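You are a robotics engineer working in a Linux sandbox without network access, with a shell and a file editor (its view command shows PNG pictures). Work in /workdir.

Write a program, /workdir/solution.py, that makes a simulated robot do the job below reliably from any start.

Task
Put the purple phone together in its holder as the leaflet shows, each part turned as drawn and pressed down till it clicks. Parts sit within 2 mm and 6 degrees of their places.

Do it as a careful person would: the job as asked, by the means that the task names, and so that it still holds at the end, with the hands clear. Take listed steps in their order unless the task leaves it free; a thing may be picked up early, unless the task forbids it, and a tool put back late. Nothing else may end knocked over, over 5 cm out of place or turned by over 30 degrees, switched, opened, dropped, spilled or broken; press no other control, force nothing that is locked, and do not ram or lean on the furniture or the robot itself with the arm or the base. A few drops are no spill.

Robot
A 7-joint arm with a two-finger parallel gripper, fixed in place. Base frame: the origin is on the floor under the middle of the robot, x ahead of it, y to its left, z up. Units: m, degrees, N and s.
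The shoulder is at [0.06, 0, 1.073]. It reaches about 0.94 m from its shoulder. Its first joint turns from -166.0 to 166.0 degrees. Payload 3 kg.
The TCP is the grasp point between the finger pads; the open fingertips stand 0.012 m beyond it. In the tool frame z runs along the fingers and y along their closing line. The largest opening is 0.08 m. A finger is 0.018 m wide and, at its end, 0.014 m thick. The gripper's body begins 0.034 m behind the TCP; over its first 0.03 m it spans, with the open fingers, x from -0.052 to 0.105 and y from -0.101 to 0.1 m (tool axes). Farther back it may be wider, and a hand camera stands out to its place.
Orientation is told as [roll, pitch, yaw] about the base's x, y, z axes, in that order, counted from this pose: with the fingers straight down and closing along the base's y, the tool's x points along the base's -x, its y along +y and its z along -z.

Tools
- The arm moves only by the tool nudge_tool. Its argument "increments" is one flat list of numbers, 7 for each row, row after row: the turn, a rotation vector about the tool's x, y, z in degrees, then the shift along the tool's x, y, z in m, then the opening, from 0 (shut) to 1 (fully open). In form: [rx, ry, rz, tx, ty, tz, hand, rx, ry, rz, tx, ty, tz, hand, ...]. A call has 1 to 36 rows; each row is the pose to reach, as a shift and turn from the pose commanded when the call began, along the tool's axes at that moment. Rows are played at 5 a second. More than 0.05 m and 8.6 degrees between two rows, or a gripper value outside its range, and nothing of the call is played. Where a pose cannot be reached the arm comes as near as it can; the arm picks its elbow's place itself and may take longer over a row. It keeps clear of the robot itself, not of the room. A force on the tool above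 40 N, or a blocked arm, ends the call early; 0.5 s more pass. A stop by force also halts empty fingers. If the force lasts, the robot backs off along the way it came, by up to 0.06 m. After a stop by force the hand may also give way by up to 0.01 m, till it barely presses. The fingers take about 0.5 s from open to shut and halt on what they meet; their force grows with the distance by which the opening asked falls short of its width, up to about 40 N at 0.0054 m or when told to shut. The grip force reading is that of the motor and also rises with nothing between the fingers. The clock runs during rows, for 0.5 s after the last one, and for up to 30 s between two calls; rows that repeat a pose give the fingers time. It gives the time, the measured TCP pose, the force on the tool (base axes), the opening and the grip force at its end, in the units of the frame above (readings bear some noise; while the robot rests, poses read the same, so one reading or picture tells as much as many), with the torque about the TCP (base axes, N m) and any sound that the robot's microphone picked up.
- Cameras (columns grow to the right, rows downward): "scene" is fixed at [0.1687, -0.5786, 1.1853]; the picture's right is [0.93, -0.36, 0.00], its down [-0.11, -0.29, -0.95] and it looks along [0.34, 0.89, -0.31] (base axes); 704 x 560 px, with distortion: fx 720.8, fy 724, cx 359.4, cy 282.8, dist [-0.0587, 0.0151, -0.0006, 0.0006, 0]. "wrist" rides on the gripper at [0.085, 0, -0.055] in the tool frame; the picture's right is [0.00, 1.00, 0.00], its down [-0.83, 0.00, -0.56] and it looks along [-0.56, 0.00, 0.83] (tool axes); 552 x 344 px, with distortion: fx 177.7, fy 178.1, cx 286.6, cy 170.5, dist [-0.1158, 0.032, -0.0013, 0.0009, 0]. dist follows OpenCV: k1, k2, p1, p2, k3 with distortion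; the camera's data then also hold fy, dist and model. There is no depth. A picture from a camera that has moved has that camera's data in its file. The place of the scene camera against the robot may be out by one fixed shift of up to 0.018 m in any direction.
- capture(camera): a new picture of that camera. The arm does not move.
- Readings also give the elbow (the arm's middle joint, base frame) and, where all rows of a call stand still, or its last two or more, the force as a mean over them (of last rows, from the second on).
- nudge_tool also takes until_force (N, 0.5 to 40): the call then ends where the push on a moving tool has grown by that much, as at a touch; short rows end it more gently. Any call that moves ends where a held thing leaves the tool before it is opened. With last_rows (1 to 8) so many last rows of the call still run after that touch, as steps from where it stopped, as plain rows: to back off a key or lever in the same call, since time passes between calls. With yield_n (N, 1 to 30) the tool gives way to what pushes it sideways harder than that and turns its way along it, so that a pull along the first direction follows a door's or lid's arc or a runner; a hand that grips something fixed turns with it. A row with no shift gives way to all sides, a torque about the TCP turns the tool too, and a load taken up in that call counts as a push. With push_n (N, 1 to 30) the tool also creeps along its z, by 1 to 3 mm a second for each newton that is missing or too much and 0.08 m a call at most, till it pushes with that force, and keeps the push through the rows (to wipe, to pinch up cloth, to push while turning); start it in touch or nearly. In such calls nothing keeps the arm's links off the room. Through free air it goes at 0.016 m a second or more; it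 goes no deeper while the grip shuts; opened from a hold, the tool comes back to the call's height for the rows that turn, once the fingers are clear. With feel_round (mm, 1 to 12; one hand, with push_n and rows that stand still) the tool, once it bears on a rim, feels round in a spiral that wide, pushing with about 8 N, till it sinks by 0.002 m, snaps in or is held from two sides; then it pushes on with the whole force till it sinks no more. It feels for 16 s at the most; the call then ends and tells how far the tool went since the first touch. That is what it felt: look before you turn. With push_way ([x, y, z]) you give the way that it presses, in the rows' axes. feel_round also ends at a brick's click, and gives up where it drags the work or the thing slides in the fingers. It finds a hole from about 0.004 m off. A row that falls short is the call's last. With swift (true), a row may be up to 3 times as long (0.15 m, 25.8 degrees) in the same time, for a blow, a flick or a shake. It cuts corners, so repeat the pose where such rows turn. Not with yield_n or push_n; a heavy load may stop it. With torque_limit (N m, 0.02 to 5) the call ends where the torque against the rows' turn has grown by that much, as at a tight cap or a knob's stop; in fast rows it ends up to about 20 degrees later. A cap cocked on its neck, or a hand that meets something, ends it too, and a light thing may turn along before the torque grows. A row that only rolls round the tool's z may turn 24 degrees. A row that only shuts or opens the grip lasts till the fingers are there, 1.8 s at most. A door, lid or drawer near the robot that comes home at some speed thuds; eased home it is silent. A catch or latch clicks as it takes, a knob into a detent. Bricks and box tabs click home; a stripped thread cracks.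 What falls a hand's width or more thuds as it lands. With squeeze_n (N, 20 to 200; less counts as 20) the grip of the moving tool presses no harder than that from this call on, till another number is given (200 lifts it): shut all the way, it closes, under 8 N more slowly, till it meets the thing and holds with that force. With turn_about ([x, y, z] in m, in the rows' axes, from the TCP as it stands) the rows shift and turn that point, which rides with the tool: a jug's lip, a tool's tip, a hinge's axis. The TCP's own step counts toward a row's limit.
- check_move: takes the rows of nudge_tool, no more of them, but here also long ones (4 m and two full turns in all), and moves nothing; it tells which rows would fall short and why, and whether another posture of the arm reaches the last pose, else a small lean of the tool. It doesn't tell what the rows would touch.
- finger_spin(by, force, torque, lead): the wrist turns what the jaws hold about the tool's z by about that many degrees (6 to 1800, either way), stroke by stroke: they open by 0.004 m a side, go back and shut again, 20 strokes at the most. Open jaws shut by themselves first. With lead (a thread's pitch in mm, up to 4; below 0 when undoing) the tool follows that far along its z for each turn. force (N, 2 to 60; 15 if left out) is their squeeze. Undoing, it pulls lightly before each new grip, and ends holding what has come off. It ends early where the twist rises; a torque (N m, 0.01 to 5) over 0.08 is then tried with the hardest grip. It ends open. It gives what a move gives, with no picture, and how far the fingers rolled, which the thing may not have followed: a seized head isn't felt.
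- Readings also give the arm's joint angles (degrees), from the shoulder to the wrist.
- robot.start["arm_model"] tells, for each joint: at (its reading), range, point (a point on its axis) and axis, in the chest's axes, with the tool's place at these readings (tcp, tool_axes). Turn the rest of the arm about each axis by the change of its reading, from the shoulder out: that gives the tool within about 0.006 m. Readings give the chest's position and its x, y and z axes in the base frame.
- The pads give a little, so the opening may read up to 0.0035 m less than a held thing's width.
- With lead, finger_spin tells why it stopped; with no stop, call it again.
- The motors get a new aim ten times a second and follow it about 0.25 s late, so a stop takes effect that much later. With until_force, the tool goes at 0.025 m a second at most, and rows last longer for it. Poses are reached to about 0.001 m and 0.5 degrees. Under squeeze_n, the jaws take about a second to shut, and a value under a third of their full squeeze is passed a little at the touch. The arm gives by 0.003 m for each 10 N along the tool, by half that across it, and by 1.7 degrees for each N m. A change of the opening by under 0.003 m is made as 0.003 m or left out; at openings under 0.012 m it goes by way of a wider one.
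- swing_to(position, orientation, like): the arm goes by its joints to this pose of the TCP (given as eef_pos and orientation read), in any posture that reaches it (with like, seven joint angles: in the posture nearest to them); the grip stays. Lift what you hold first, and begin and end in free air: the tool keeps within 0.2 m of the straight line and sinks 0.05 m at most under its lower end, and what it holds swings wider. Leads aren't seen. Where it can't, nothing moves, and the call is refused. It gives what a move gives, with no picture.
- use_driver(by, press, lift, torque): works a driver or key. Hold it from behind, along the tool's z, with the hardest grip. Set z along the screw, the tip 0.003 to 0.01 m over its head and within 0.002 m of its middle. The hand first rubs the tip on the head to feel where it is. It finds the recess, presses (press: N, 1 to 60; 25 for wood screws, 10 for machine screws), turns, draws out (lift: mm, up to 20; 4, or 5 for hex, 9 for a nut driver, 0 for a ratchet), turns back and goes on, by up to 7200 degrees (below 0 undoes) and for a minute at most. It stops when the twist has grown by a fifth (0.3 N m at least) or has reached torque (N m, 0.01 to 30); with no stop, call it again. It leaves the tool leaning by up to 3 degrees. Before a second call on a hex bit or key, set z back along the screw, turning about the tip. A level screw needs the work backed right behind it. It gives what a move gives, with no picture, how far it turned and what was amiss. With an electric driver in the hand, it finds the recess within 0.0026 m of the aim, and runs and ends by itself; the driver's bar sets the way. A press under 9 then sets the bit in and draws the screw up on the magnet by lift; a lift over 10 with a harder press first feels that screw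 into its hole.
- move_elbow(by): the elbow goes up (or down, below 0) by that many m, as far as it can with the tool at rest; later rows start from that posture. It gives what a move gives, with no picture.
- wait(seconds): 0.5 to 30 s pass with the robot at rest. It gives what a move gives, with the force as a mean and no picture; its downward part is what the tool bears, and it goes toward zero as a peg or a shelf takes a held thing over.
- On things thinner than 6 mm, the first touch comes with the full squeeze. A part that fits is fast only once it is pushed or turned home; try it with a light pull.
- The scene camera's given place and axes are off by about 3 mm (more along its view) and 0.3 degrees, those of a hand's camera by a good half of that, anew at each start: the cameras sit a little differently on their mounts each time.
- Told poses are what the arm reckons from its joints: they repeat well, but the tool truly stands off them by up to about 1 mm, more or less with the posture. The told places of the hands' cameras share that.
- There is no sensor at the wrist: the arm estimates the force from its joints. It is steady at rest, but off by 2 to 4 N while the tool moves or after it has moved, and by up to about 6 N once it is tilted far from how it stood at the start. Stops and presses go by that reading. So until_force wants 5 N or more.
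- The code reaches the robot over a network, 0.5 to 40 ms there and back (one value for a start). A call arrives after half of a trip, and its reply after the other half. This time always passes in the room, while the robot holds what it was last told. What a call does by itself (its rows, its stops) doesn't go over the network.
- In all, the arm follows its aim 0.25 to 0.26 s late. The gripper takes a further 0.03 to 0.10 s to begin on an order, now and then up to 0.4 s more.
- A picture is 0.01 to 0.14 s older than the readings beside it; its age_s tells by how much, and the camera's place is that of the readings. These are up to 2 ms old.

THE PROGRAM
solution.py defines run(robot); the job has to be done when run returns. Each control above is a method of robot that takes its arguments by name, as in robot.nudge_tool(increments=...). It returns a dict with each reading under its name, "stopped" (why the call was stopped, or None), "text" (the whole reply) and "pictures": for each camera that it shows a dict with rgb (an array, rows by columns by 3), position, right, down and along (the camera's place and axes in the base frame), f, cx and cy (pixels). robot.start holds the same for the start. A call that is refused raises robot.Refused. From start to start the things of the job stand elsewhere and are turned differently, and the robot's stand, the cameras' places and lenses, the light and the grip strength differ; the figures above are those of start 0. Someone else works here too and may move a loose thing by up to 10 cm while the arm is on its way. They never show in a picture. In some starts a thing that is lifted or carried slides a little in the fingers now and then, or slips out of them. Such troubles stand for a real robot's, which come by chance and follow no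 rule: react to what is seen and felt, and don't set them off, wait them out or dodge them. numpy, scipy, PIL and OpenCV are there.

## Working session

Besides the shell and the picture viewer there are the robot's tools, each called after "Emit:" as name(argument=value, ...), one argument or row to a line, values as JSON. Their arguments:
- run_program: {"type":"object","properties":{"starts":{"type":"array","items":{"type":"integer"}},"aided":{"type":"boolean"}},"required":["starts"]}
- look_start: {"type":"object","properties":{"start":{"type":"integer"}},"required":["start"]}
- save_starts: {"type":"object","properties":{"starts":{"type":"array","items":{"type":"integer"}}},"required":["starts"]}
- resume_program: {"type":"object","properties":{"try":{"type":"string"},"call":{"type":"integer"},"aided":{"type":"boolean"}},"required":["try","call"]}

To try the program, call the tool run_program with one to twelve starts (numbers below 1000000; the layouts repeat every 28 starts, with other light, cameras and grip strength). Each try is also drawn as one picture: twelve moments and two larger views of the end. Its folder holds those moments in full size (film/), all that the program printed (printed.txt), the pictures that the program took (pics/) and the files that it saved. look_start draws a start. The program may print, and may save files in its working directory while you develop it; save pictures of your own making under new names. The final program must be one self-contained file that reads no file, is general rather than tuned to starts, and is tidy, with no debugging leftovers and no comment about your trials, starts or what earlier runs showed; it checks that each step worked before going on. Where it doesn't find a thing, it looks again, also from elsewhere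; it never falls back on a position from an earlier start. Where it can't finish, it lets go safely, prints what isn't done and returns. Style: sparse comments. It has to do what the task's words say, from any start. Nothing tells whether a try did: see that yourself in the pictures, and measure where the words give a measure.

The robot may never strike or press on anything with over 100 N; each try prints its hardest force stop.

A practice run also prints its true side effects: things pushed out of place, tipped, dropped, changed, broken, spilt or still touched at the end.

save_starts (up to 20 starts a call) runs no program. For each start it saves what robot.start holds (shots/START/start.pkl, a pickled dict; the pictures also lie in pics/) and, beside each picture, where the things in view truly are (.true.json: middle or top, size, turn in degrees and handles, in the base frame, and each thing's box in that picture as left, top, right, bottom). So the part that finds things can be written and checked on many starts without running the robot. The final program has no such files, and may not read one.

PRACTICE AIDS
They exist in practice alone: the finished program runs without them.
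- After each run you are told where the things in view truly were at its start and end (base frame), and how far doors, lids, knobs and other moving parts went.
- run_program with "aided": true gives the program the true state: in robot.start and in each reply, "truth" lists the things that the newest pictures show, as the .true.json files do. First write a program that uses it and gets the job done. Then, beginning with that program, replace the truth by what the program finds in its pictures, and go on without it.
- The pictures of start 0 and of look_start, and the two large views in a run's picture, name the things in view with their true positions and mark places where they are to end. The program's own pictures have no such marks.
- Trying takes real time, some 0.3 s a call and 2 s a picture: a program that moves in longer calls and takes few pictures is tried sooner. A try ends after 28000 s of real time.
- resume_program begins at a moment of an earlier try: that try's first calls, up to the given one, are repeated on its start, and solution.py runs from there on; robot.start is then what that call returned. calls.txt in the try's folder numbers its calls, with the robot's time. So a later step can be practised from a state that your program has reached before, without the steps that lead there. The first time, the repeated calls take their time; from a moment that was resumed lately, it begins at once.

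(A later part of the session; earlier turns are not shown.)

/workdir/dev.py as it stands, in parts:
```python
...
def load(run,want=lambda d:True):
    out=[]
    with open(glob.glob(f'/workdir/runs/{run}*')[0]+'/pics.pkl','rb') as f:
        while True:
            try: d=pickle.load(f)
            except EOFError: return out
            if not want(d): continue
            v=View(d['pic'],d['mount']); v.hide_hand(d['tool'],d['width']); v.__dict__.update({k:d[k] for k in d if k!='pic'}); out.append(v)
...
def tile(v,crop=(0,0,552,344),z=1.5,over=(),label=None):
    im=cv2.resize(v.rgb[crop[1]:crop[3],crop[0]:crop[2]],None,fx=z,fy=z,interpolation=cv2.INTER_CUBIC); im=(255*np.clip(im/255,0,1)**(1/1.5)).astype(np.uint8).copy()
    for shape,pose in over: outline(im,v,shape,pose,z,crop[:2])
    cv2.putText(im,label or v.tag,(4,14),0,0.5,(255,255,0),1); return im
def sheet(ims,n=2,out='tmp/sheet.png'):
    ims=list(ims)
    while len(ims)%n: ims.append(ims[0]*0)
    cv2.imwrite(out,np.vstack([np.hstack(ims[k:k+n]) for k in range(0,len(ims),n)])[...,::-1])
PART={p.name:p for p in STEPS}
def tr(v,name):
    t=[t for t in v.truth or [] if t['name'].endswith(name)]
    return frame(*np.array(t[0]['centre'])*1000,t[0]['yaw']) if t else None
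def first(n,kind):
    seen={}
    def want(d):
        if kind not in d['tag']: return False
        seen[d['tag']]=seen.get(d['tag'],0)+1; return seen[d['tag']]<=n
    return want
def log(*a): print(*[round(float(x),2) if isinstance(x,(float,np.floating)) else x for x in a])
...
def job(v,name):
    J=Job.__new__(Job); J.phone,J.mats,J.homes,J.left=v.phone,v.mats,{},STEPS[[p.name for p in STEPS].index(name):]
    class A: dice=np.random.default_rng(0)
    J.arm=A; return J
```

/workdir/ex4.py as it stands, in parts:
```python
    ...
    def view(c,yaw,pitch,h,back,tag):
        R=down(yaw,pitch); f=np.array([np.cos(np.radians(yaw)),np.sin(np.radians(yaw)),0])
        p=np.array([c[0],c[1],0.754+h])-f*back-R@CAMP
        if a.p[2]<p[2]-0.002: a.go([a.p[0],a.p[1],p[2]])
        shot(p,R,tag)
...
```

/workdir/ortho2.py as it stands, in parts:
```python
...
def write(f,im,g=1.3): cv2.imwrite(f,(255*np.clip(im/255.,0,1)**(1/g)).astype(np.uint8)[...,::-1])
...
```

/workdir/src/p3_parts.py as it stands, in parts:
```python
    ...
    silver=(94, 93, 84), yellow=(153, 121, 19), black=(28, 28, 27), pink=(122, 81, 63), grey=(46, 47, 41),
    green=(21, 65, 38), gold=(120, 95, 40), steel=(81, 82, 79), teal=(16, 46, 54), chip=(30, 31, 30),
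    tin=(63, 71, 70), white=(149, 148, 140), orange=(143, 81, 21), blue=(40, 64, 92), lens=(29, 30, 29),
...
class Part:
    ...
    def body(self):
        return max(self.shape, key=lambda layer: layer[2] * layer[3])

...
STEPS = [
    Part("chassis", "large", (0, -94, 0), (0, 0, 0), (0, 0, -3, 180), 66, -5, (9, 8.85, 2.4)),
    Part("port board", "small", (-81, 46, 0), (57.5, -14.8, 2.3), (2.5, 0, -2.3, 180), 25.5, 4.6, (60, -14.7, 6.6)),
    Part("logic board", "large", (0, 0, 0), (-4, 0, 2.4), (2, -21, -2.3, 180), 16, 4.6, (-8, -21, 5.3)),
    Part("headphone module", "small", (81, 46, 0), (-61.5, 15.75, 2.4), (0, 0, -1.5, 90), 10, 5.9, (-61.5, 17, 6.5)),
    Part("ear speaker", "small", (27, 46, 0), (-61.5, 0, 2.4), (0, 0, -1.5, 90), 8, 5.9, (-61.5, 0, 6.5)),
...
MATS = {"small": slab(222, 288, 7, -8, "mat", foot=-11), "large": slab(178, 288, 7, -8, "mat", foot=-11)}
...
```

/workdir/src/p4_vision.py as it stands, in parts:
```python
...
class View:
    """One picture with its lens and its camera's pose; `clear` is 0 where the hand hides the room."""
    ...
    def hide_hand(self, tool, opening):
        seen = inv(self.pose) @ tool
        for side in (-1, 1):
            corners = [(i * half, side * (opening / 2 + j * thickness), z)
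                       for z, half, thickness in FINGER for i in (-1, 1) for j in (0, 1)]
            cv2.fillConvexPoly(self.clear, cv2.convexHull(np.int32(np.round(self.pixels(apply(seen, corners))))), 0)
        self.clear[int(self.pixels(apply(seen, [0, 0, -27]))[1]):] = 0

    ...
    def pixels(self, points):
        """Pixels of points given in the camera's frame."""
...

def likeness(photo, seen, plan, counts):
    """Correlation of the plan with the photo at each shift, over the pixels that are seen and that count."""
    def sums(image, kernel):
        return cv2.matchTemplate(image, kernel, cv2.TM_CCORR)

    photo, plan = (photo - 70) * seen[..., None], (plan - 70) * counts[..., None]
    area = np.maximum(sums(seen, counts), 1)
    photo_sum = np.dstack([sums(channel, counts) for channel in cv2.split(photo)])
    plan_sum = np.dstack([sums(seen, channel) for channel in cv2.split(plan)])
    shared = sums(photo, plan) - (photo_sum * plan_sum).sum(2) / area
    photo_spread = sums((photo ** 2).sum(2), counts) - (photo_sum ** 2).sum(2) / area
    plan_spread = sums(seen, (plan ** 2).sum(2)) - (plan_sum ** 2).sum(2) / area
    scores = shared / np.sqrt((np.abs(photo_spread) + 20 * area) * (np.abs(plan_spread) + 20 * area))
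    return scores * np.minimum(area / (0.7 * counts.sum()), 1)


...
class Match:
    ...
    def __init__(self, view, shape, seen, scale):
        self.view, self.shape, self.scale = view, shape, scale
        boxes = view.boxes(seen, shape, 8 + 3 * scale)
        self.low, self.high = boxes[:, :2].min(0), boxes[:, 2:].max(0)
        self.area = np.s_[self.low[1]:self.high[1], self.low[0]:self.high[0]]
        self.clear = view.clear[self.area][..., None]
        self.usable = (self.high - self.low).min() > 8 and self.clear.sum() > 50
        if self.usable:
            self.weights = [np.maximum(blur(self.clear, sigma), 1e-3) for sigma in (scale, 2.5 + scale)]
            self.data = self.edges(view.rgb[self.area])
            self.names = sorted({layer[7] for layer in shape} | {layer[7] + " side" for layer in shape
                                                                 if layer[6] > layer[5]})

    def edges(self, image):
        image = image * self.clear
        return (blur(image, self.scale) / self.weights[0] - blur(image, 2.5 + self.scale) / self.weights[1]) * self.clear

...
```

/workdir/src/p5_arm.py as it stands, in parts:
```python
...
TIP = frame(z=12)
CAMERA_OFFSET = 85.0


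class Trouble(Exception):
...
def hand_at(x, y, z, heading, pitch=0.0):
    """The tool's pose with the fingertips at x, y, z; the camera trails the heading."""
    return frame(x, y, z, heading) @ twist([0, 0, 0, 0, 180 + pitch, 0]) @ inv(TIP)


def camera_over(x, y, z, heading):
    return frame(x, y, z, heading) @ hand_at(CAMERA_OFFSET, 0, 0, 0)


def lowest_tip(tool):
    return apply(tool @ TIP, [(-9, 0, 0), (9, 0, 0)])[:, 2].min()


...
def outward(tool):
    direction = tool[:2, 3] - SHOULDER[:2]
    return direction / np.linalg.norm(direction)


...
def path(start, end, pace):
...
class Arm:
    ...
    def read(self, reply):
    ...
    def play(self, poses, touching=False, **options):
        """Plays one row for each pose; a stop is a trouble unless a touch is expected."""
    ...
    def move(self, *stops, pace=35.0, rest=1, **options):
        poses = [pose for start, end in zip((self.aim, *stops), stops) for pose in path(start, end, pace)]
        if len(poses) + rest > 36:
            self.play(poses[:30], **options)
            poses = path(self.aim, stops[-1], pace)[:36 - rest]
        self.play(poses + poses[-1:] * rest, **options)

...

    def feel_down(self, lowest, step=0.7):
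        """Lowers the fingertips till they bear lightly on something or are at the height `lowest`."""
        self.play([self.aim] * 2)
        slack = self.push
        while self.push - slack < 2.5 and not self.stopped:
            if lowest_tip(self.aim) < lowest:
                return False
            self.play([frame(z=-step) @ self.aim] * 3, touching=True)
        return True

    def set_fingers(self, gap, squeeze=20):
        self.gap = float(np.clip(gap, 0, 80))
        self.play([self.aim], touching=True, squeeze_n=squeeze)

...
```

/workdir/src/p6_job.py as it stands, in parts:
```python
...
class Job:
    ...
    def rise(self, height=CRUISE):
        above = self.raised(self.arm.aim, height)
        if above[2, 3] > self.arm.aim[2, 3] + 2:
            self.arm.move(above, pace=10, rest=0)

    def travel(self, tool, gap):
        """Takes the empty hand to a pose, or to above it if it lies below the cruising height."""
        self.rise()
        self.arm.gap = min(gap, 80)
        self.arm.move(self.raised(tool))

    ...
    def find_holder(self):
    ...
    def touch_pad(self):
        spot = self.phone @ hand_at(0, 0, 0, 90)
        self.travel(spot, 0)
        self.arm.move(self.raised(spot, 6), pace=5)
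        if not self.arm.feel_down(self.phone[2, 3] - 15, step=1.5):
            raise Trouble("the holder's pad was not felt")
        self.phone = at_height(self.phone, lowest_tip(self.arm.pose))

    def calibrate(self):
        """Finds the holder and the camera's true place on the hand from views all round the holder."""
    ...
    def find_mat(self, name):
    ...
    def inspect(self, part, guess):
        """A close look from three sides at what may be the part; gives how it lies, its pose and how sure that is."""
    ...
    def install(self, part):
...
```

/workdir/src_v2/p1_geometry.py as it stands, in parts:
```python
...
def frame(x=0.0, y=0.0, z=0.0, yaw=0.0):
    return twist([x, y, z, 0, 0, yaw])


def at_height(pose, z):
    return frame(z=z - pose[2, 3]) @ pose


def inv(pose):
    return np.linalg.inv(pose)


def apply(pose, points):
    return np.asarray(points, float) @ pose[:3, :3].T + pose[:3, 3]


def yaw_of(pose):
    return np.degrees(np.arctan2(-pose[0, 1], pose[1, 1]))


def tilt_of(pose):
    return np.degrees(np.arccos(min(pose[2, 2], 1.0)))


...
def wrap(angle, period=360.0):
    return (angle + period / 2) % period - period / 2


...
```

```bash
cd /workdir && python3 summ.py 042_start41 "back shell" 1300; grep -h "^ *[0-9]* large" runs/042_start41/log.txt | head -2; echo; python3 summ.py 042_start36 "speaker" 2200; echo; python3 summ.py 042_start39 "square" 2500
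```

```text
== runs/042_start41
search [-1.29  3.88  0.    0.  ] 0.76
>> None None [' 10: the arm is stretched; short by 0.005 m and 6.0 degrees)'] [-1.0, 1.3, -0.6] [39.4, 79.2, 6.8, 28.9, -8.2, 71.7, -108.2]
refine [-1.08  3.14  0.72  0.01] 0.5 T<>
>> None None ['w 1: the arm is stretched; short by 0.004 m and 3.0 degrees)'] [-0.8, 1.8, 0.3] [39.1, 79.8, 7.1, 27.8, -7.5, 72.5, -106.4]
>> None None ['w 1: the arm is stretched; short by 0.004 m and 3.0 degrees)'] [-1.0, -0.5, 0.6] [38.9, 81.1, 7.2, 25.6, -6.6, 73.5, -103.9]
TROUBLE the hand did not reach its place T<>
changes [] T<>
close [-204.36   32.79    4.     -6.  ] [0.72] T<>
locate None [-205.02   32.93   -3.02   -5.48] 0.0 mat L 0.52 F 0.61 S 0.34 False T<>
fitted False [-205.02   32.93   -3.02   -5.48] 0.0 0.57 T<>
TROUBLE there is no room for the fingers beside the back shell T<>
changes [] T<>
close [-204.61   32.95    4.     -6.  ] [0.72] T<>
locate None [-204.82   32.87   -3.02   -5.5 ] 0.0 mat L 0.52 F 0.6 S 0.33 False T<>
fitted False [-204.82   32.87   -3.02   -5.5 ] 0.0 0.56 T<>
TROUBLE there is no room for the fingers beside the back shell T<>
changes [] T<>
close [-204.48   32.66    4.     -6.  ] [0.72] T<>
locate None [-204.92   32.62   -2.68   -5.52] 0.0 mat L 0.52 F 0.58 S 0.3 False T<>
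fitted False [-204.92   32.62   -2.68   -5.52] 0.0 0
 165 large [0.8120750391960144, 0.49651448969841006] [-213.66  -65.92   -2.8    -5.57] 0.72
 521 large [0.853585422039032, 0.624076247215271] [-212.95  -65.98   -2.8    -5.59] 0.79

== runs/042_start36
search [0.5 0.  0.  0. ] 0.87
refine [ 0.73 -0.09  0.25  0.03] 0.88 T<-1.8 -0.6 1.1 y-0 t0>
gripped 8 7.0 14.4 T<-1.8 -0.6 2.3 y-0 t0>
held 7.0 T<-1.6 -1.3 2.3 y0 t0>
placed T<-1.1 -2.3 2.2 y0 t0>
>> None snap [] [0.5, -0.1, 6.6] [55.9, 46.2, 24.5, 102.1, -29.2, 38.2, 52.4]
press True 0.9/-1 0.8/1 0.7/3 0.7/4 0.5/7 -0.4/6
search [0.5 0.  0.  0. ] 0.89
refine [ 0.51 -0.03 -0.5   0.14] 0.69 T<-0.9 -1.0 2.9 y-0 t0>
gripped 16 15.0 16.3 T<-0.4 -0.2 2.3 y1 t0>
held 15.0 T<-0.4 -0.6 1.5 y0 t0>
placed T<-2.5 -0.8 3.2 y0 t0>
>> stopped in row 3: the force on the tool passed its limit at  None [] [-0.6, -0.2, 0.6] [33.5, 43.4, 34.7, 113.7, -42.0, 36.1, -38.6]
press False 1.1/0 0.4/0 0.4/2 -0.2/3
changes [(56.0, 24.0, 41), (59.0, 25.0, 41), (46.0, 12.0, 34), (-33.0, -26.0, 32), (145.0, -16.0, 27)] T<56.1 8.2 5.6 y0 t0>
close [55.48  8.19 -5.    6.  ] [0.67, 0.59, 0.62, 0.63] T<0.6 -0.1 10.6 y-6 t0>
locate None [58.21  9.32  3.22  0.75] 0.0 slate L 0.65 F 0.91 S 0.38 False T<-2.1 -1.1 2.4 y-0 t0>
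locate (14.9, 15.9, 2, 0, 4.9) [37.39 18.43 -2.87  1.04] 0.0 silver L 0.61 F 0.0 S 0.22 True T<18.5 -10.6 8.5 y-1 t0>
locate (14.9, 4.9, 0.3, 0, 15.9) [ 65.08  10.08 -10.57  90.94] 0.0 table L 0.46 F 0.0 S 0.03 True T<-1.7 9.0 16.2 y-91 t0>
locate (4.9, 15.9, 0.3, 0, 14.9) [65.77  2.37 -6.94  1.09] 0.0 table L 0.34 F 0.0 S 0.08 True T<-9.5 6.0 12.5 y-1 t0>
fitted False [58.21  9.32  3.22  0.75] 0.0 0.72 T<-2.1 -1.1 2.4 y-0 t0>
free grip [-0.    0.    0.38  0.   -0.   90.  ] 14.9 4.52 True
felt -0.3 False
gripped 14.9 14.0 19.6 T<-1.4 -1.8 3.4 y1 t0>
put back T<-0.9 -1.0 2.3 y-0 t0>
search [-0.  0.  0.  0.] 0.88
refine [ 0.05 -0.12 -0.52 -0.08] 0.65 T<-0.9 -0.9 2.9 y-0 t0>
gripped 16 15.1 16.3 T<-1.1 0.5 2.3 y1 t1>
held 15.1 T<-1.8 -0.4 2.7 y0 t1>
placed T<-1.1 -0.8 3.2 y0 t0>
>> stopped in row 3: the force on the tool passed its limit at  snap [] [0.0, 1.2, -1.7] [29.9, 45.6, 38.5, 113.0, -45.8, 38.0, -36.7]
press True 0.8/-0 0.4/0 0.4/1 -0.4/3 -0.7/4 -0.7/12

== runs/042_start39
search [1.  1.5 0.  0. ] 0.76
refine [ 0.78  1.76  0.06 -0.08] 0.7 T<0.3 0.4 -2.7 y-0 t0>
gripped 19 18.0 19.0 T<0.3 0.4 -2.6 y-0 t0>
>> stopped in row 2: the held thing left the tool; the commande None [] [-0.5, 0.8, -0.2] [22.2, 24.7, 3.1, 137.2, -4.4, 18.0, -62.2]
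TROUBLE stopped in row 2: the held thing left the tool; the commanded pose is now the measured one T<145.9 -124.9 -5.5 y1 t0>
changes [(-11.0, -26.0, 30), (22.0, -48.0, 25), (57.0, -25.0, 22), (12.0, -7.0, 22), (-4.0, -48.0, 19)] T<145.9 -124.9 -5.5 y1 t0>
close [-20.02 -20.5    3.    -0.  ] [0.48, 0.5] T<166.0 -104.4 -8.5 y1 t0>
locate None [-23.45 -21.27  -5.24 -87.81] 18.6 table L 0.48 F 0.04 S 0.16 True T<110.0 165.3 -0.2 y89 t0>
locate (17, 19, 0.6, 0, 2.15) [-24.96 -19.49  -6.34   1.72] 14.46 silver L 0.47 F 0.0 S 0.15 True T<167.7 -110.5 0.9 y-1 t0>
fitted False [-23.45 -21.27  -5.24 -87.81] 18.6 0.0 T<110.0 165.3 -0.2 y89 t0>
close [ 38.3  -40.33 -13.8   -0.  ] [0.58, 0.59] T<107.6 -84.5 8.3 y1 t0>
locate None [ 38.65 -42.    -1.93   1.  ] 0.0 table L 0.59 F 0.03 S 0.08 False T<105.8 -84.7 -3.5 y-0 t0>
locate (17, 19, 0.6, 0, 2.15) [ 38.53 -41.89  -2.55   0.03] 15.15 table L 0.61 F 0.0 S 0.09 False T<107.4 -83.0 -2.9 y1 t0>
fitted True [ 38.53 -41.89  -2.55   0.03] 15.15 0.45 T<107.4 -83.0 -2.9 y1 t0>
close [ 44.64 -40.93   3.   -90.  ] [0.48, 0.49] T<83.9 101.3 -8.5 y91 t0>
locate None [ 58.48 -20.73   1.11  -2.91] 7.89 table L 0.55 F 0.09 S 0.09 False T<92.6 -99.6 -6.6 y4 t0>
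locate (17, 19, 0.6, 0, 2.15) [ 37.76 -41.03  -2.41 -89.72] 13.84 silver L 0.51 F 0.0 S 0.08 False T<84.4 107.8 -3.1 y91 t0>
fitted True [ 37.76 -41.03  -2.41 -89.72] 13.84 0.39 T<84.4 107.8 -3.1 y91 t0>
free grip [  0.17 -13.41   0.41 -18.63 -23.45 -88.1 ] 17 4.56 True
felt -2.93 False
gripped 17 0.0 21.8 T<107.4 -83.0 -2.9 y1 t0>
TROUBLE the square shield is not held by its sides T<145.9 -124.9 -5.5 y1 t0>
changes [(21.0, -49.0, 23), (-4.0, -49.0, 19), (145.0, -133.0, 18), (144.0, -114.0, 13), (-49.0, -27.0, 12)] T<145.9 -124.9 -5.5 y1 t0>
close [  3.24 -37.32 -13.8  -90.  ] [0.45, 0.44] T<87.6 142.7 8.3 y91 t0>
locate None [  6.49 -36.78  -8.21 -91.33] 16.06 table L 0.53 F 0.06 S 0.02 False T<84.8 141.5 2.7 y92 t0>
locate (17, 19, 0.6, 0, 2.15) [  4.66 -36.23  -9.68  90.32] 14.49 table L 0.52 F 0.0 S 0.03 False T<-89.4 -140.8 4.2 y-89 t0>
fitted True [  4.66 -36.23  -9.68  90.32] 14.49 0.37 T<-89.4 -140.8 4.2 y-89 t0>
close [ 144.11 -124.47   -5.     -0.  ] [0.69, 0.68] T<1.8 -0.4 -0.5 y1 t0>
locate None [ 14
```

```bash
cd /workdir
grep -h "refine" runs/042_start39/log.txt | head -9 | cut -c1-90; cat > a.py <<'E'
from dev import *
ims=[]
for r,name in (('042_start39','square shield'),('040_start1','square shield'),('040_start6','square shield'),('040_start9','square shield'),('040_start1','long shield'),('040_start6','long shield')):
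    vs=load(r,first(14,name+' inspect'))
    def d(v):
        p=apply(inv(v.pose),tr(v,name)[:3,3]); return np.linalg.norm(p)
    vs=sorted([v for v in vs if tr(v,name) is not None],key=d)[:6]
    for v in vs:
        u=np.int32(v.pixels(apply(inv(v.pose),tr(v,name)[:3,3]))); u=np.clip(u,50,[502,294])
        ims.append(tile(v,(u[0]-50,u[1]-40,u[0]+50,u[1]+40),z=2.2,label=r[4:]))
    ims+=[ims[0]*0]*(6-len(vs))
sheet(ims,6)
E
python3 a.py
```

```text
 220   refine [-1.08  4.31  0.36  0.13] 0.41 T<-0.4 0.4 -0.0 y-0 t0>
 241   refine [ 0.86  1.46  0.   -0.14] 0.57 T<0.6 0.5 -1.7 y-0 t0>
 258   refine [-0.77  3.43  0.36  0.28] 0.28 T<-0.6 1.3 -2.0 y-1 t0>
 280   refine [ 1.03  1.5  -0.   -0.05] 0.89 T<0.5 -0.0 -1.7 y-1 t0>
 298   refine [ 0.84  1.68 -0.73 -0.  ] 0.92 T<0.7 -0.7 -1.0 y-1 t0>
 313   refine [ 0.98  1.52 -0.47 -0.36] 0.76 T<0.5 -0.1 -1.2 y-0 t0>
 326   refine [ 0.34  1.39 -0.18  3.01] 0.71 T<0.8 0.0 -1.5 y-4 t0>
 340   refine [ 0.39  1.39 -0.52  0.19] 0.65 T<0.7 0.5 -0.2 y-1 t0>
 386   refine [-0.05 -0.78 -0.22  0.6 ] 0.6 T<0.2 0.5 -0.4 y-0 t0>
```

View /workdir/tmp/sheet.png

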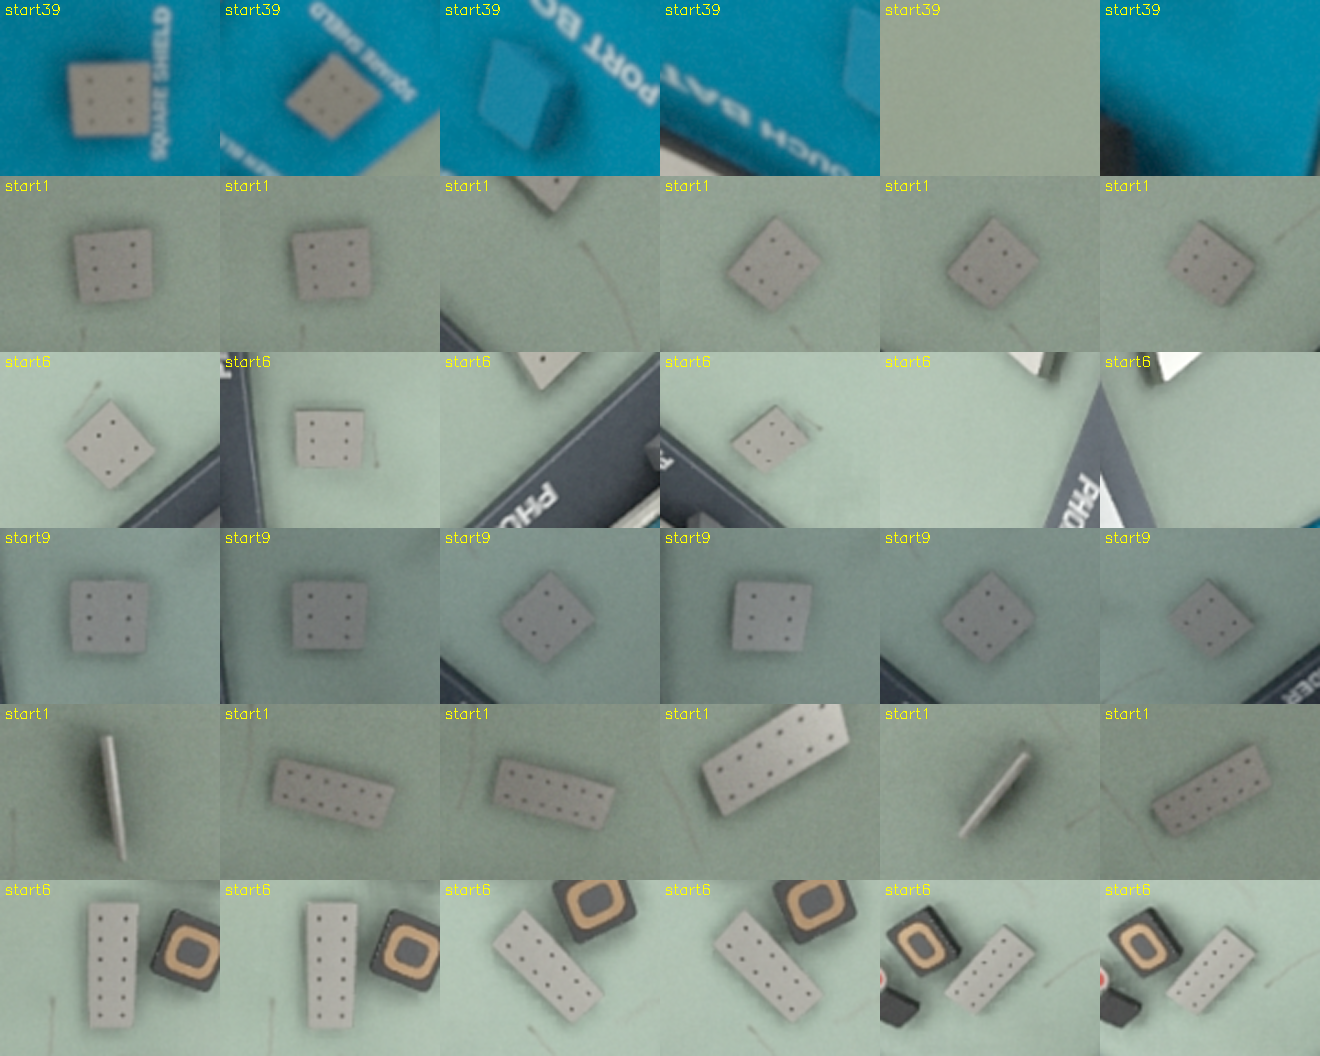

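```bash
cd /workdir && for s in 29 32 34 35 36 37 38 39 40 41 60 63; do echo -n "$s "; grep -h "calibrated" runs/042_start$s/log.txt | cut -c17-130 | tr -s ' '; echo -n "     "; grep -h " phone " runs/042_start$s/log.txt | tr -s ' ' | tr '\n' ' '; grep -h "refine" runs/042_start$s/log.txt | sed -E 's/.*T<[^ ]+ [^ ]+ ([^ ]+) .*/\1/' | head -12 | tr '\n' ' '; echo; done; grep -h "press" runs/042_start39/log.txt | head -8; du -sh runs; df -h . | tail -1
```

```text
29 [625.75 309.86 754.58 -89.93] [-2.74 1.86 0. 0. 0. 0.18 1.64 1.97 -3.57 0.08 0.14 -0.18] 0.57
      216 phone [ 0.09 -0.37 0.4 0. 0. -0.01] 0.49 -1.0 3.1 1.8 1.5 1.1 1.5 1.8 1.9 2.5 0.4 1.1 2.1 -1.2 
32 [221.72 590.75 753.3 -44.98] [-1.26 2.53 0. 0. 0. -0.3 0.62 0.5 -0.89 -0.3 0.02 0.31] 0.54
      223 phone [ 0.21 -0.1 0.16 0. 0. 0.02] 0.63 -0.95 4.9 2.1 2.5 2.6 1.7 1.6 2.0 3.0 1.0 1.5 1.7 -0.1 
34 [257.85 625.63 753.87 -45.07] [-0.85 4.7 0. 0. 0. 0.02 0.22 2.5 -1.66 -0.32 -0.07 0.03] 0.57
      195 phone [ 0.19 -0.11 0.32 0. 0. 0.07] 0.64 -0.88 3.8 1.4 2.0 1.6 1.9 1.7 1.3 2.8 0.7 2.0 1.4 -0.7 
35 [327.74 626.56 754.38 -44.94] [ 0.26 3.53 0. 0. 0. -0.14 -0.77 2.13 -1.79 -0.26 0.02 0.17] 0.66
      193 phone [ 0.21 0.21 0.13 0. 0. -0.04] 0.67 -0.82 3.4 1.0 1.0 0.9 0.6 0.1 0.8 2.7 -0.3 1.3 1.1 -0.8 
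36 [224.42 590.19 754.4 -45.16] [-0.91 2.65 0. 0. 0. -0.05 0.99 2.36 -1.52 -0.12 -0.06 0.16] 0.58
      156 phone [ 0.24 0.15 0.18 0. 0. -0.14] 0.62 -1.22 3.6 1.3 1.3 0.8 1.1 0.3 1.4 2.9 2.9 0.2 1.0 1.0 
37 [258.19 625.91 754.4 -44.91] [-3.72 0.17 0. 0. 0. 0.08 0.8 0.25 -1.59 0.14 0.36 -0.04] 0.62
      195 phone [ 0.25 0.04 0.26 0. 0. -0.01] 0.63 -0.93 3.8 1.4 1.6 1.8 1.8 2.0 1.9 2.3 0.5 1.7 1.9 -0.5 
38 [624.96 308.81 754.6 -90.24] [-2.58 2.9 0. 0. 0. -0.33 0.91 1.66 -0.82 -0.09 0.06 0.28] 0.51
      147 phone [-0.01 0.38 -0.09 0. 0. -0.15] 0.65 -0.83 3.3 0.8 0.9 0.3 1.0 1.4 1.1 2.4 0.4 0.8 1.5 -1.5 
39 [624.88 359.97 757.48 -89.92] [-1.47 1.54 0. 0. 0. 0.19 0.37 3.12 -5.25 0.28 0.13 -0.1 ] 0.57
      237 phone [-0.14 -0.2 -0.15 0. 0. -0. ] 0.58 -3.88 -0.0 -1.7 -2.0 -1.7 -1.0 -1.2 -1.5 -0.2 -0.4 -2.7 
40 [575.33 358.15 753.88 -90.2 ] [-0.84 0.81 0. 0. 0. 0.32 -1. -0.01 -0.15 -0.09 0.3 -0.25] 0.51
      197 phone [ 0.41 -0.22 0.4 0. 0. 0.04] 0.56 -1.33 4.1 1.6 1.8 1.2 1.0 1.4 1.5 2.3 0.1 0.8 0.5 -0.7 
41 [675.11 358.75 754.2 -90.01] [ 0.81 0.55 0. 0. 0. 0.11 -1.49 1. -3.34 0.2 0.06 -0.04] 0.62
      191 phone [-0.18 0.25 -0.04 0. 0. 0.05] 0.63 -1.12 3.6 2.5 1.5 1.7 1.2 0.4 1.2 2.7 0.5 1.6 1.8 0.0 
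60 [222.09 590.18 754.28 -44.86] [ 0.03 1.4 0. 0. 0. 0.3 -0.34 -0.27 2.56 -0.42 0.05 -0.38] 0.53
      213 phone [ 0.5 -0.03 0.85 0. 0. 0.01] 0.58 -1.22 2.8 0.6 1.2 0.0 -0.5 0.6 0.4 1.6 0.8 0.6 0.8 -2.0 
63 [329.3 625.18 752.68 -44.95] [ 0.41 3.27 0. 0. 0. 0.6 -1.89 2.14 -2.6 -0.18 0.35 -0.39] 0.6
      196 phone [ 0.3 -0.15 0.13 0. 0. 0.08] 0.64 -1.92 5.9 2.7 3.4 3.4 2.7 1.8 1.9 4.0 1.9 2.5 1.9 -0.0 
 234   press False 1.0/0 -0.0/0 -0.9/1 -2.0/-0 -2.0/-0 -3.4/0 -3.5/3 -3.6/5 -3.6/6 -3.7/7 -3.9/11
 252   press True 1.2/2 0.2/2 -1.3/1 -1.9/1 -2.1/3 -2.4/5 -2.4/6 -3.4/8
 275   press True 1.4/1 0.3/-0 -0.6/0 -1.5/1 -2.3/2 -2.4/2 -2.5/5 -2.6/6 -2.6/10 -2.7/11 -3.7/14
 294   press True 1.4/0 0.2/-1 -0.5/-0 -1.4/0 -1.8/1 -1.8/2 -1.9/3 -2.0/5 -2.1/6 -2.2/8 -3.3/10
 310   press True 1.0/1 -0.0/0 -0.6/2 -1.8/2 -2.0/4 -2.1/6 -2.2/7 -2.3/9 -3.3/10
 323   press True 0.8/2 -0.2/1 -1.2/2 -1.9/0 -2.1/2 -2.2/5 -2.3/6 -2.4/8 -2.6/10 -3.7/12
 336   press True 1.2/-1 -0.1/-1 -1.0/-1 -1.0/-1 -1.8/-1 -2.0/1 -3.2/4
 352   press False 0.9/-0 0.1/0 -1.0/1 -1.0/1 -2.2/0 -2.3/2 -3.2/3 -2.9/6
8.7G	runs
/dev/vda        252G   11G   71G  13% /
```

```bash
cd /workdir
ls -d runs/03[6-9]* runs/04[02]* | tr '\n' ' '; cat > mk.py <<'E'
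from dev import *
import os
out=[]
for d in sorted(glob.glob('runs/03[7-9]*')+glob.glob('runs/04[02-9]*')):
    if not os.path.exists(d+'/pics.pkl'): continue
    recs=[]
    with open(d+'/pics.pkl','rb') as f:
        while True:
            try: r=pickle.load(f)
            except EOFError: break
            recs.append(r if 'inspect' in r['tag'] else None)
    i=0; seen=[]
    while i<len(recs)-2:
        g=recs[i:i+3]
        if all(g) and len({r['tag'] for r in g})==1:
            hs=[wrap(yaw_of(r['tool'])-yaw_of(r['phone'])) for r in g]
            if abs(wrap(hs[1]-135))<8 and abs(wrap(hs[2]-45))<8 and abs(wrap(hs[0]-135))>8:
                name=g[0]['tag'][:-8]; p=PART[name]
                r=g[1]; cam=r['tool']@inv(frame(yaw=135)@camera_over(-45-.5*p.size,0,0,0)); spot=cam[:2,3]
                t=[t for t in r['truth'] or [] if t['name'].endswith(name)]
                T=(np.array(t[0]['centre'])*1000,t[0]['yaw'],t[0]['tilt']) if t else None
                key=(name,spot,T and T[2])
                if not any(k[0]==name and np.hypot(*(k[1]-spot))<6 and k[2]==key[2] for k in seen):
                    seen.append(key)
                    for r in g: r['truth']=None; r['pic']={k:v for k,v in r['pic'].items()}
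                    out.append(dict(run=d[5:],name=name,spot=spot,T=T,views=g))
                i+=3; continue
        i+=1
pickle.dump(out,open('tmp/set.pkl','wb'))
import collections
c=collections.Counter((o['name'],'?' if o['T'] is None else 'neg' if np.hypot(*(o['T'][0][:2]-o['spot']))>10+PART[o['name']].size else 'up' if o['T'][2]<60 else 'side' if o['T'][2]<120 else 'down') for o in out)
for n in PART: print(n,{k[1]:v for k,v in c.items() if k[0]==n})
print(len(out))
E
python3 mk.py; ls -la tmp/set.pkl
```

```text
runs/036_start1 runs/036_start4 runs/036_start6 runs/037_start1 runs/037_start4 runs/037_start6 runs/037_start9 runs/039_start1 runs/039_start4 runs/039_start6 runs/040_start1 runs/040_start4 runs/040_start6 runs/040_start9 runs/042_start29 runs/042_start32 runs/042_start34 runs/042_start35 runs/042_start36 runs/042_start37 runs/042_start38 runs/042_start39 runs/042_start40 runs/042_start41 runs/042_start60 runs/042_start63 chassis {'up': 8, 'neg': 1}
port board {'up': 7, 'down': 2}
logic board {'neg': 10, 'up': 9}
headphone module {'down': 3, 'up': 4}
ear speaker {'side': 3, 'down': 1, 'up': 4}
selfie camera {'up': 5, 'side': 1}
coin motor {'up': 3, 'side': 3, 'neg': 9, 'down': 1}
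speaker block {'up': 6, 'side': 2, 'down': 2}
square shield {'up': 7, 'neg': 31, 'side': 2, 'down': 1}
zoom camera {'down': 1, 'up': 4}
wide camera {'side': 2, 'down': 9, 'up': 4}
memory card {'neg': 1, 'up': 1}
micro sim {'down': 1}
long shield {'side': 1, 'up': 6, 'neg': 8}
link board {'neg': 5, 'up': 3, 'down': 3, 'side': 1}
pouch battery {'neg': 1, 'up': 5}
antenna cover {'?': 14}
charging coil {'?': 6}
back shell {'?': 11}
camera bezel {'?': 21}
233
-rw-r--r-- 1 agent agent 399272751 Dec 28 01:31 tmp/set.pkl
```

```bash
cd /workdir && cat >> dev.py <<'E'
def cases():
    for k,o in enumerate(pickle.load(open('/workdir/tmp/set.pkl','rb'))): o['k']=k; yield o
def views_of(o):
    out=[]
    for d in o['views']:
        v=View(d['pic'],d['mount']); v.hide_hand(d['tool'],d['width']); v.__dict__.update({k:d[k] for k in d if k!='pic'}); out.append(v)
    return out
def crop(v,p,h,px=170,label='',over=()):
    u=np.int32(v.pixels(apply(inv(v.pose),p))); u=np.clip(u,h,[552-h,344-h])
    return cv2.resize(tile(v,(u[0]-h,u[1]-h,u[0]+h,u[1]+h),z=px/2/h,label=label,over=over),(px,px))
E
cat > a.py <<'E'
from dev import *
ims=[]
for o in cases():
    if o['name'] in('antenna cover','charging coil','camera bezel'):
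        v=views_of(o)[0]; ims.append(crop(v,[*o['spot'],v.phone[2,3]-8],90 if 'coil' in o['name'] else 75,160,f"{o['k']} {o['run'][-1]}"))
sheet(ims,9)
E
python3 a.py
```

```text
(no output)
```

View /workdir/tmp/sheet.png

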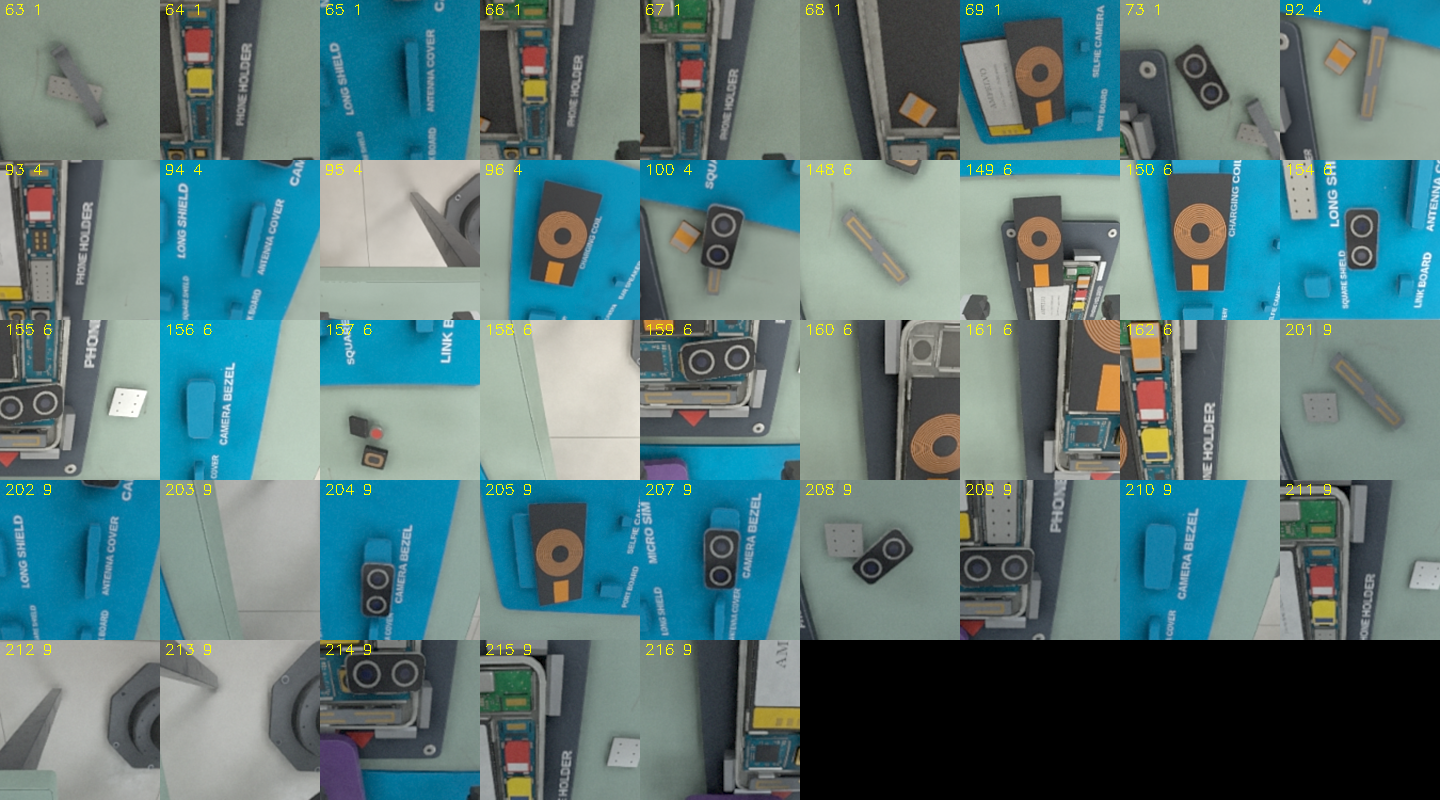

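```bash
cd /workdir && cp -r src src_v3 && python3 - <<'E'
import re
p='src/p4_vision.py'; s=open(p).read()
s=s.replace('''def likeness(photo, seen, plan, counts):''','''def tones(rgb):
    """Colours on a scale on which hue counts for more than brightness, which varies with shadow and gloss."""
    levels = np.log(rgb + TC)
    return TK * (levels - (1 - TW) * levels.mean(-1, keepdims=True) - TW * 4.5)


TC, TK, TW = 25, 200, 0.4


def likeness(photo, seen, plan, counts):''')
s=s.replace("photo, plan = (photo - 70) * seen[..., None], (plan - 70) * counts[..., None]","photo, plan = tones(photo) * seen[..., None], tones(plan) * counts[..., None]")
open(p,'w').write(s)
E
cat > bench.py <<'E'
from dev import *
import dev
POS={63:'down',**{k:'up' for k in (69,73,92,96,100,148,149,150,154,155,159,201,204,205,207,208,209,214)}}
def kind(o):
    if o['T'] is None: return 'up' if o['name']=='back shell' else POS.get(o['k'],'neg')
    return 'neg' if np.hypot(*(o['T'][0][:2]-o['spot']))>10+PART[o['name']].size else 'up' if o['T'][2]<60 else 'side' if o['T'][2]<120 else 'down'
def run_case(o):
    vs=views_of(o); J=job(vs[0],o['name']); it=iter(vs); J.look_from=lambda *a:next(it); J.overhead=lambda *a:None
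    g=o['T'][0][:2]+[2,-2] if o['T'] is not None and kind(o)!='neg' else o['spot']
    return vs,J.inspect(PART[o['name']],frame(*g,vs[0].phone[2,3]-4))
if __name__=='__main__':
    exec(sys.argv[1],dev.__dict__); cv2.setNumThreads(1)
    sel=eval('lambda o,K:'+sys.argv[2]); L=[]; dev.log=lambda *a:L.append(a); res={}
    for o in cases():
        K=kind(o)
        if not sel(o,K): continue
        L.clear(); t=time.time(); vs,(ly,pose,sc)=run_case(o); p=PART[o['name']]; tag=''
        if K!='neg':
            if bool(ly.tumbled)!=(K!='up'): tag+='!'
            if o['T'] is not None:
                e=np.hypot(*(apply(pose,[0,0,ly.body[6]/2])[:2]-o['T'][0][:2]))
                if e>2.5: tag+=f'e{e:.0f}'
                if K=='up' and 'coin' not in p.name and abs(wrap(yaw_of(pose)-o['T'][1],90 if 'camera' in p.name else 180))>6: tag+='y'
                if K=='up' and abs(tilt_of(pose)-o['T'][2])>6: tag+='t'
            if tag: tag=f"({o['k']}{K[0]}{tag})"
        res.setdefault(o['name'],{}).setdefault(K!='neg',[]).append(f"{sc*100:.0f}{tag}")
    for n in PART:
        if n in res: print(n[:8],' '.join(res[n].get(True,[])),'| neg',' '.join(sorted(res[n].get(False,[]),key=lambda s:-int(s))[:5]))
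E
S='"shield" in o["name"] and (K!="neg" or o["k"]%3==0)'
time ( (python3 bench.py "TW=1;TK=100" "$S" > tmp/b1; python3 bench.py "TW=.4" "$S" > tmp/b2) & (python3 bench.py "TW=.25;PALETTE['steel']=(100,100,97)" "$S" > tmp/b3;  python3 bench.py "TW=.4;PALETTE['steel']=(105,105,102)" "$S" > tmp/b4) ; wait ); tail tmp/b[1-4]
```

```text
==> tmp/b1 <==
square s 30(37u!e19) 27(44u!e19) 32(85u!e23y) 30(177u!e27) 23(179u!e6t) 25(181ue17) 82 29(226se7) 32(229se6) 76 | neg 61 59 47 43 42
long shi 73(52se4) 27(53u!e19) 71 34(142u!e25yt) 36(143u!e24) 34(145u!e25t) 94 | neg 28 28 22 0

==> tmp/b2 <==
square s 64 63 62(85ut) 69 22(179u!e6t) 63 82 36 34(229se5) 79 | neg 63 61 43 41 39
long shi 67(52se4) 64(53ut) 71 34(142u!e25) 75 51 96 | neg 34 27 0 0

==> tmp/b3 <==
square s 66 66 65(85ut) 71 65 65 80 38 35(229se5) 80 | neg 64 62 37 30 27
long shi 0(52s!e6) 68(53ut) 68 61 65(143ut) 56 94 | neg 38 36 34 25

==> tmp/b4 <==
square s 65 63 64 71 22(179u!e6t) 64 84 34(226s!e7) 35(229se5) 80 | neg 64 62 42 35 28
long shi 0(52s!e6) 65(53ut) 72 59 26(143u!e24yt) 51 97 | neg 32 27 25 0
real	6m49.768s
user	13m20.877s
sys	0m0.917s
```

```bash
cd /workdir && python3 - <<'E'
p='src/p4_vision.py'; s=open(p).read()
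s=s.replace("self.data = self.edges(view.rgb[self.area])","self.data = self.edges(tones(view.rgb[self.area]) * 0.5 if MT else view.rgb[self.area])")
s=s.replace("TC, TK, TW = 25, 200, 0.4","TC, TK, TW, MT = 25, 200, 0.3, False")
open(p,'w').write(s)
p='src/p3_parts.py'; import glob
for p in glob.glob('src/p[23]*'):
    s=open(p).read(); s=s.replace("steel=(81, 82, 79)","steel=(95, 95, 92)"); open(p,'w').write(s)
E
S='(K!="neg" or o["k"]%3==0)'
export OMP_NUM_THREADS=1 OPENBLAS_NUM_THREADS=1
nohup python3 bench.py "MT=False" "$S" > tmp/b1 2>&1 &
nohup python3 bench.py "MT=True" "$S" > tmp/b2 2>&1 &
sleep 1; cat x17.py | head -30; grep -h -A12 "^ *[0-9]* speaker block" runs/042*/log.txt | grep press
```

```text
def exp(self):
    P,arm,rng=prep(self); M=self.mats["small"]
    h=180 if int(round(self.phone[1,3]/50))%2 else 150
    names=["link board","square shield","micro sim","memory card","long shield","zoom camera","ear speaker","coin motor","headphone module","speaker block","port board","camera bezel","wide camera","selfie camera","antenna cover"]
    for k,name in enumerate(names):
        part=P[name]; pose=self.locate(part,M@frame(*part.rest[:2],0,part.rest[2]))
        self.grip_for=lambda part,pose: hand_at(0,0,part.grip[2]*(part.grip[2]<0),part.grip[3],-18)
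        held=self.pick(part,pose); del self.grip_for
        spot=self.phone@frame(80-40*(k%5),-80-35*(k//5),-13.8); p=[80,90][k%2]
        up=spot@hand_at(0,0,70,h); self.travel(up)
        a=spot@hand_at(0,0,90,h,p); b=spot@hand_at(0,0,52*np.sin(np.radians(p))-46*np.cos(np.radians(p))+8,h,p)
        ok=arm.move(a) and arm.move(b,pace=10); e=untwist(inv(b)@arm.pose); j=arm.reply["joint angles"]
        w=arm.width; arm.set_fingers(part.width+12); 
        arm.move(a,pace=15); arm.move(up)
        self.look_from(self.overhead(spot@frame(yaw=180),20),30,name+" flipped"); t=now(self,part)
        log("TRIAL",name.replace(" ","_"),h,p,ok,"dw %.1f"%(w-part.width),np.abs(e).max(),j,t and (apply(inv(spot),np.array(t["centre"])*1000).round(),t["tilt"]))
    for x in (-50,50): self.look_from(self.phone@camera_over(x,-170,30,90),80,"all")
Job.run=exp
 329   press True 1.4/1 0.5/2 0.4/4 -0.4/6 -0.8/8
 317   press True 1.0/0 0.6/1 0.5/3 -0.5/4
 305   press True 1.0/-1 0.6/1 0.5/2 -0.5/3
 307   press True 0.7/-0 0.6/1 0.6/2 -0.4/2 -0.5/3 -0.8/5 -0.8/8
 286   press False 1.1/0 0.4/0 0.4/2 -0.2/3
 310   press True 0.9/1 0.4/2 0.3/3 -0.8/4 -0.8/5 -0.5/8
 264   press True 1.0/-0 0.6/1 0.6/2 -0.4/3 -0.6/4 -0.5/20
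 352   press False 0.9/-0 0.1/0 -1.0/1 -1.0/1 -2.2/0 -2.3/2 -3.2/3 -2.9/6
 331   press True 1.4/0 0.5/1 0.4/2 -0.6/4
 311   press True 1.5/0 0.6/0 0.4/2 -0.7/4
 310   press True 0.9/0 0.4/2 0.4/3 -0.5/3 -0.6/6
 308   press True 1.7/1 0.5/1 0.1/2 -0.0/3 -1.0/5 -1.3/6 -1.2/46
```

```bash
cd /workdir && python3 - <<'E'
p='src/p5_arm.py'; s=open(p).read()
old=s[s.index("    def feel_down"):s.index("    def set_fingers")]
new='''    def feel_down(self, lowest, step=0.7, force=2.7):
        """Lowers the fingertips till they bear on something or are at the height `lowest`.

        The force reading drifts, so the amount by which the hand is held back counts as much.
        """
        self.play([self.aim] * 2)
        slack = self.push
        while self.push - slack + STIFFNESS * (self.pose - self.aim)[2, 3] < 2 * force and not self.stopped:
            if max(lowest_tip(self.aim), lowest_tip(self.pose) - 0.5) < lowest:
                return False
            self.play([frame(z=-step) @ self.aim] * 3, touching=True)
        return True

'''
s=s.replace(old,new).replace("CAMERA_OFFSET = 85.0\n","CAMERA_OFFSET = 85.0\nSTIFFNESS = 2.1  # N for each mm that the hand is held back\n")
open(p,'w').write(s)
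p='src/p6_job.py'; s=open(p).read()
s=s.replace("self.phone[2, 3] - 15, step=1.5)","self.phone[2, 3] - 15, step=1.5, force=7)").replace("at_height(self.phone, lowest_tip(self.arm.pose))","at_height(self.phone, lowest_tip(self.arm.pose) + 0.2)")
open(p,'w').write(s)
E
cat > x19.py <<'E'

def exp(self):
    arm=self.arm; P={p.name:p for p in STEPS}
    self.find_holder(); self.touch_pad(); self.calibrate()
    for name in MATS: self.find_mat(name)
    for n in ("chassis","port board","logic board","coin motor","speaker block"):
        self.left.remove(P[n]); self.left.insert(0,P[n]); self.install(P[n]); self.left.remove(P[n])
    V={"base":(60,8.3,180,0,0),"one":(60,16,180,0,0),"open":(60,8.3,180,0,4),"pitch":(52,8.3,180,6,0),"h90":(64,8.3,90,0,0),"half":(67,8.3,180,0,0),"h135":(64,8.3,135,0,0)}
    for rep in range(4):
        for k,(x,y,h,p,g) in V.items():
            spot=self.phone@hand_at(x+arm.dice.normal(0,.4),y+arm.dice.normal(0,.4),7.6,h,p)
            if p: spot=self.phone@frame(58,y,7.6)@inv(frame(*apply(hand_at(0,0,0,h,p)@TIP,[(-9,0,0),(9,0,0)])[int(np.argmin(apply(hand_at(0,0,0,h,p)@TIP,[(-9,0,0),(9,0,0)])[:,2]))]))@hand_at(0,0,0,h,p)
            self.travel(spot,g); arm.set_fingers(g); arm.move(frame(z=2)@spot,pace=10,rest=3); slack=arm.push; tr=[]
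            for depth in np.arange(0.5,8,.9):
                arm.play([frame(*-0.2*depth*outward(spot),-depth)@spot]*3,touching=True)
                tr.append("%.1f/%.0f"%(lowest_tip(arm.pose)-lowest_tip(spot),arm.push-slack))
                if arm.stopped: tr.append("STOP"); break
            log("TRIAL",k," ".join(tr)); self.rise()
Job.run=exp
E
./build.sh dev x19.py
```

```text
(no output)
```

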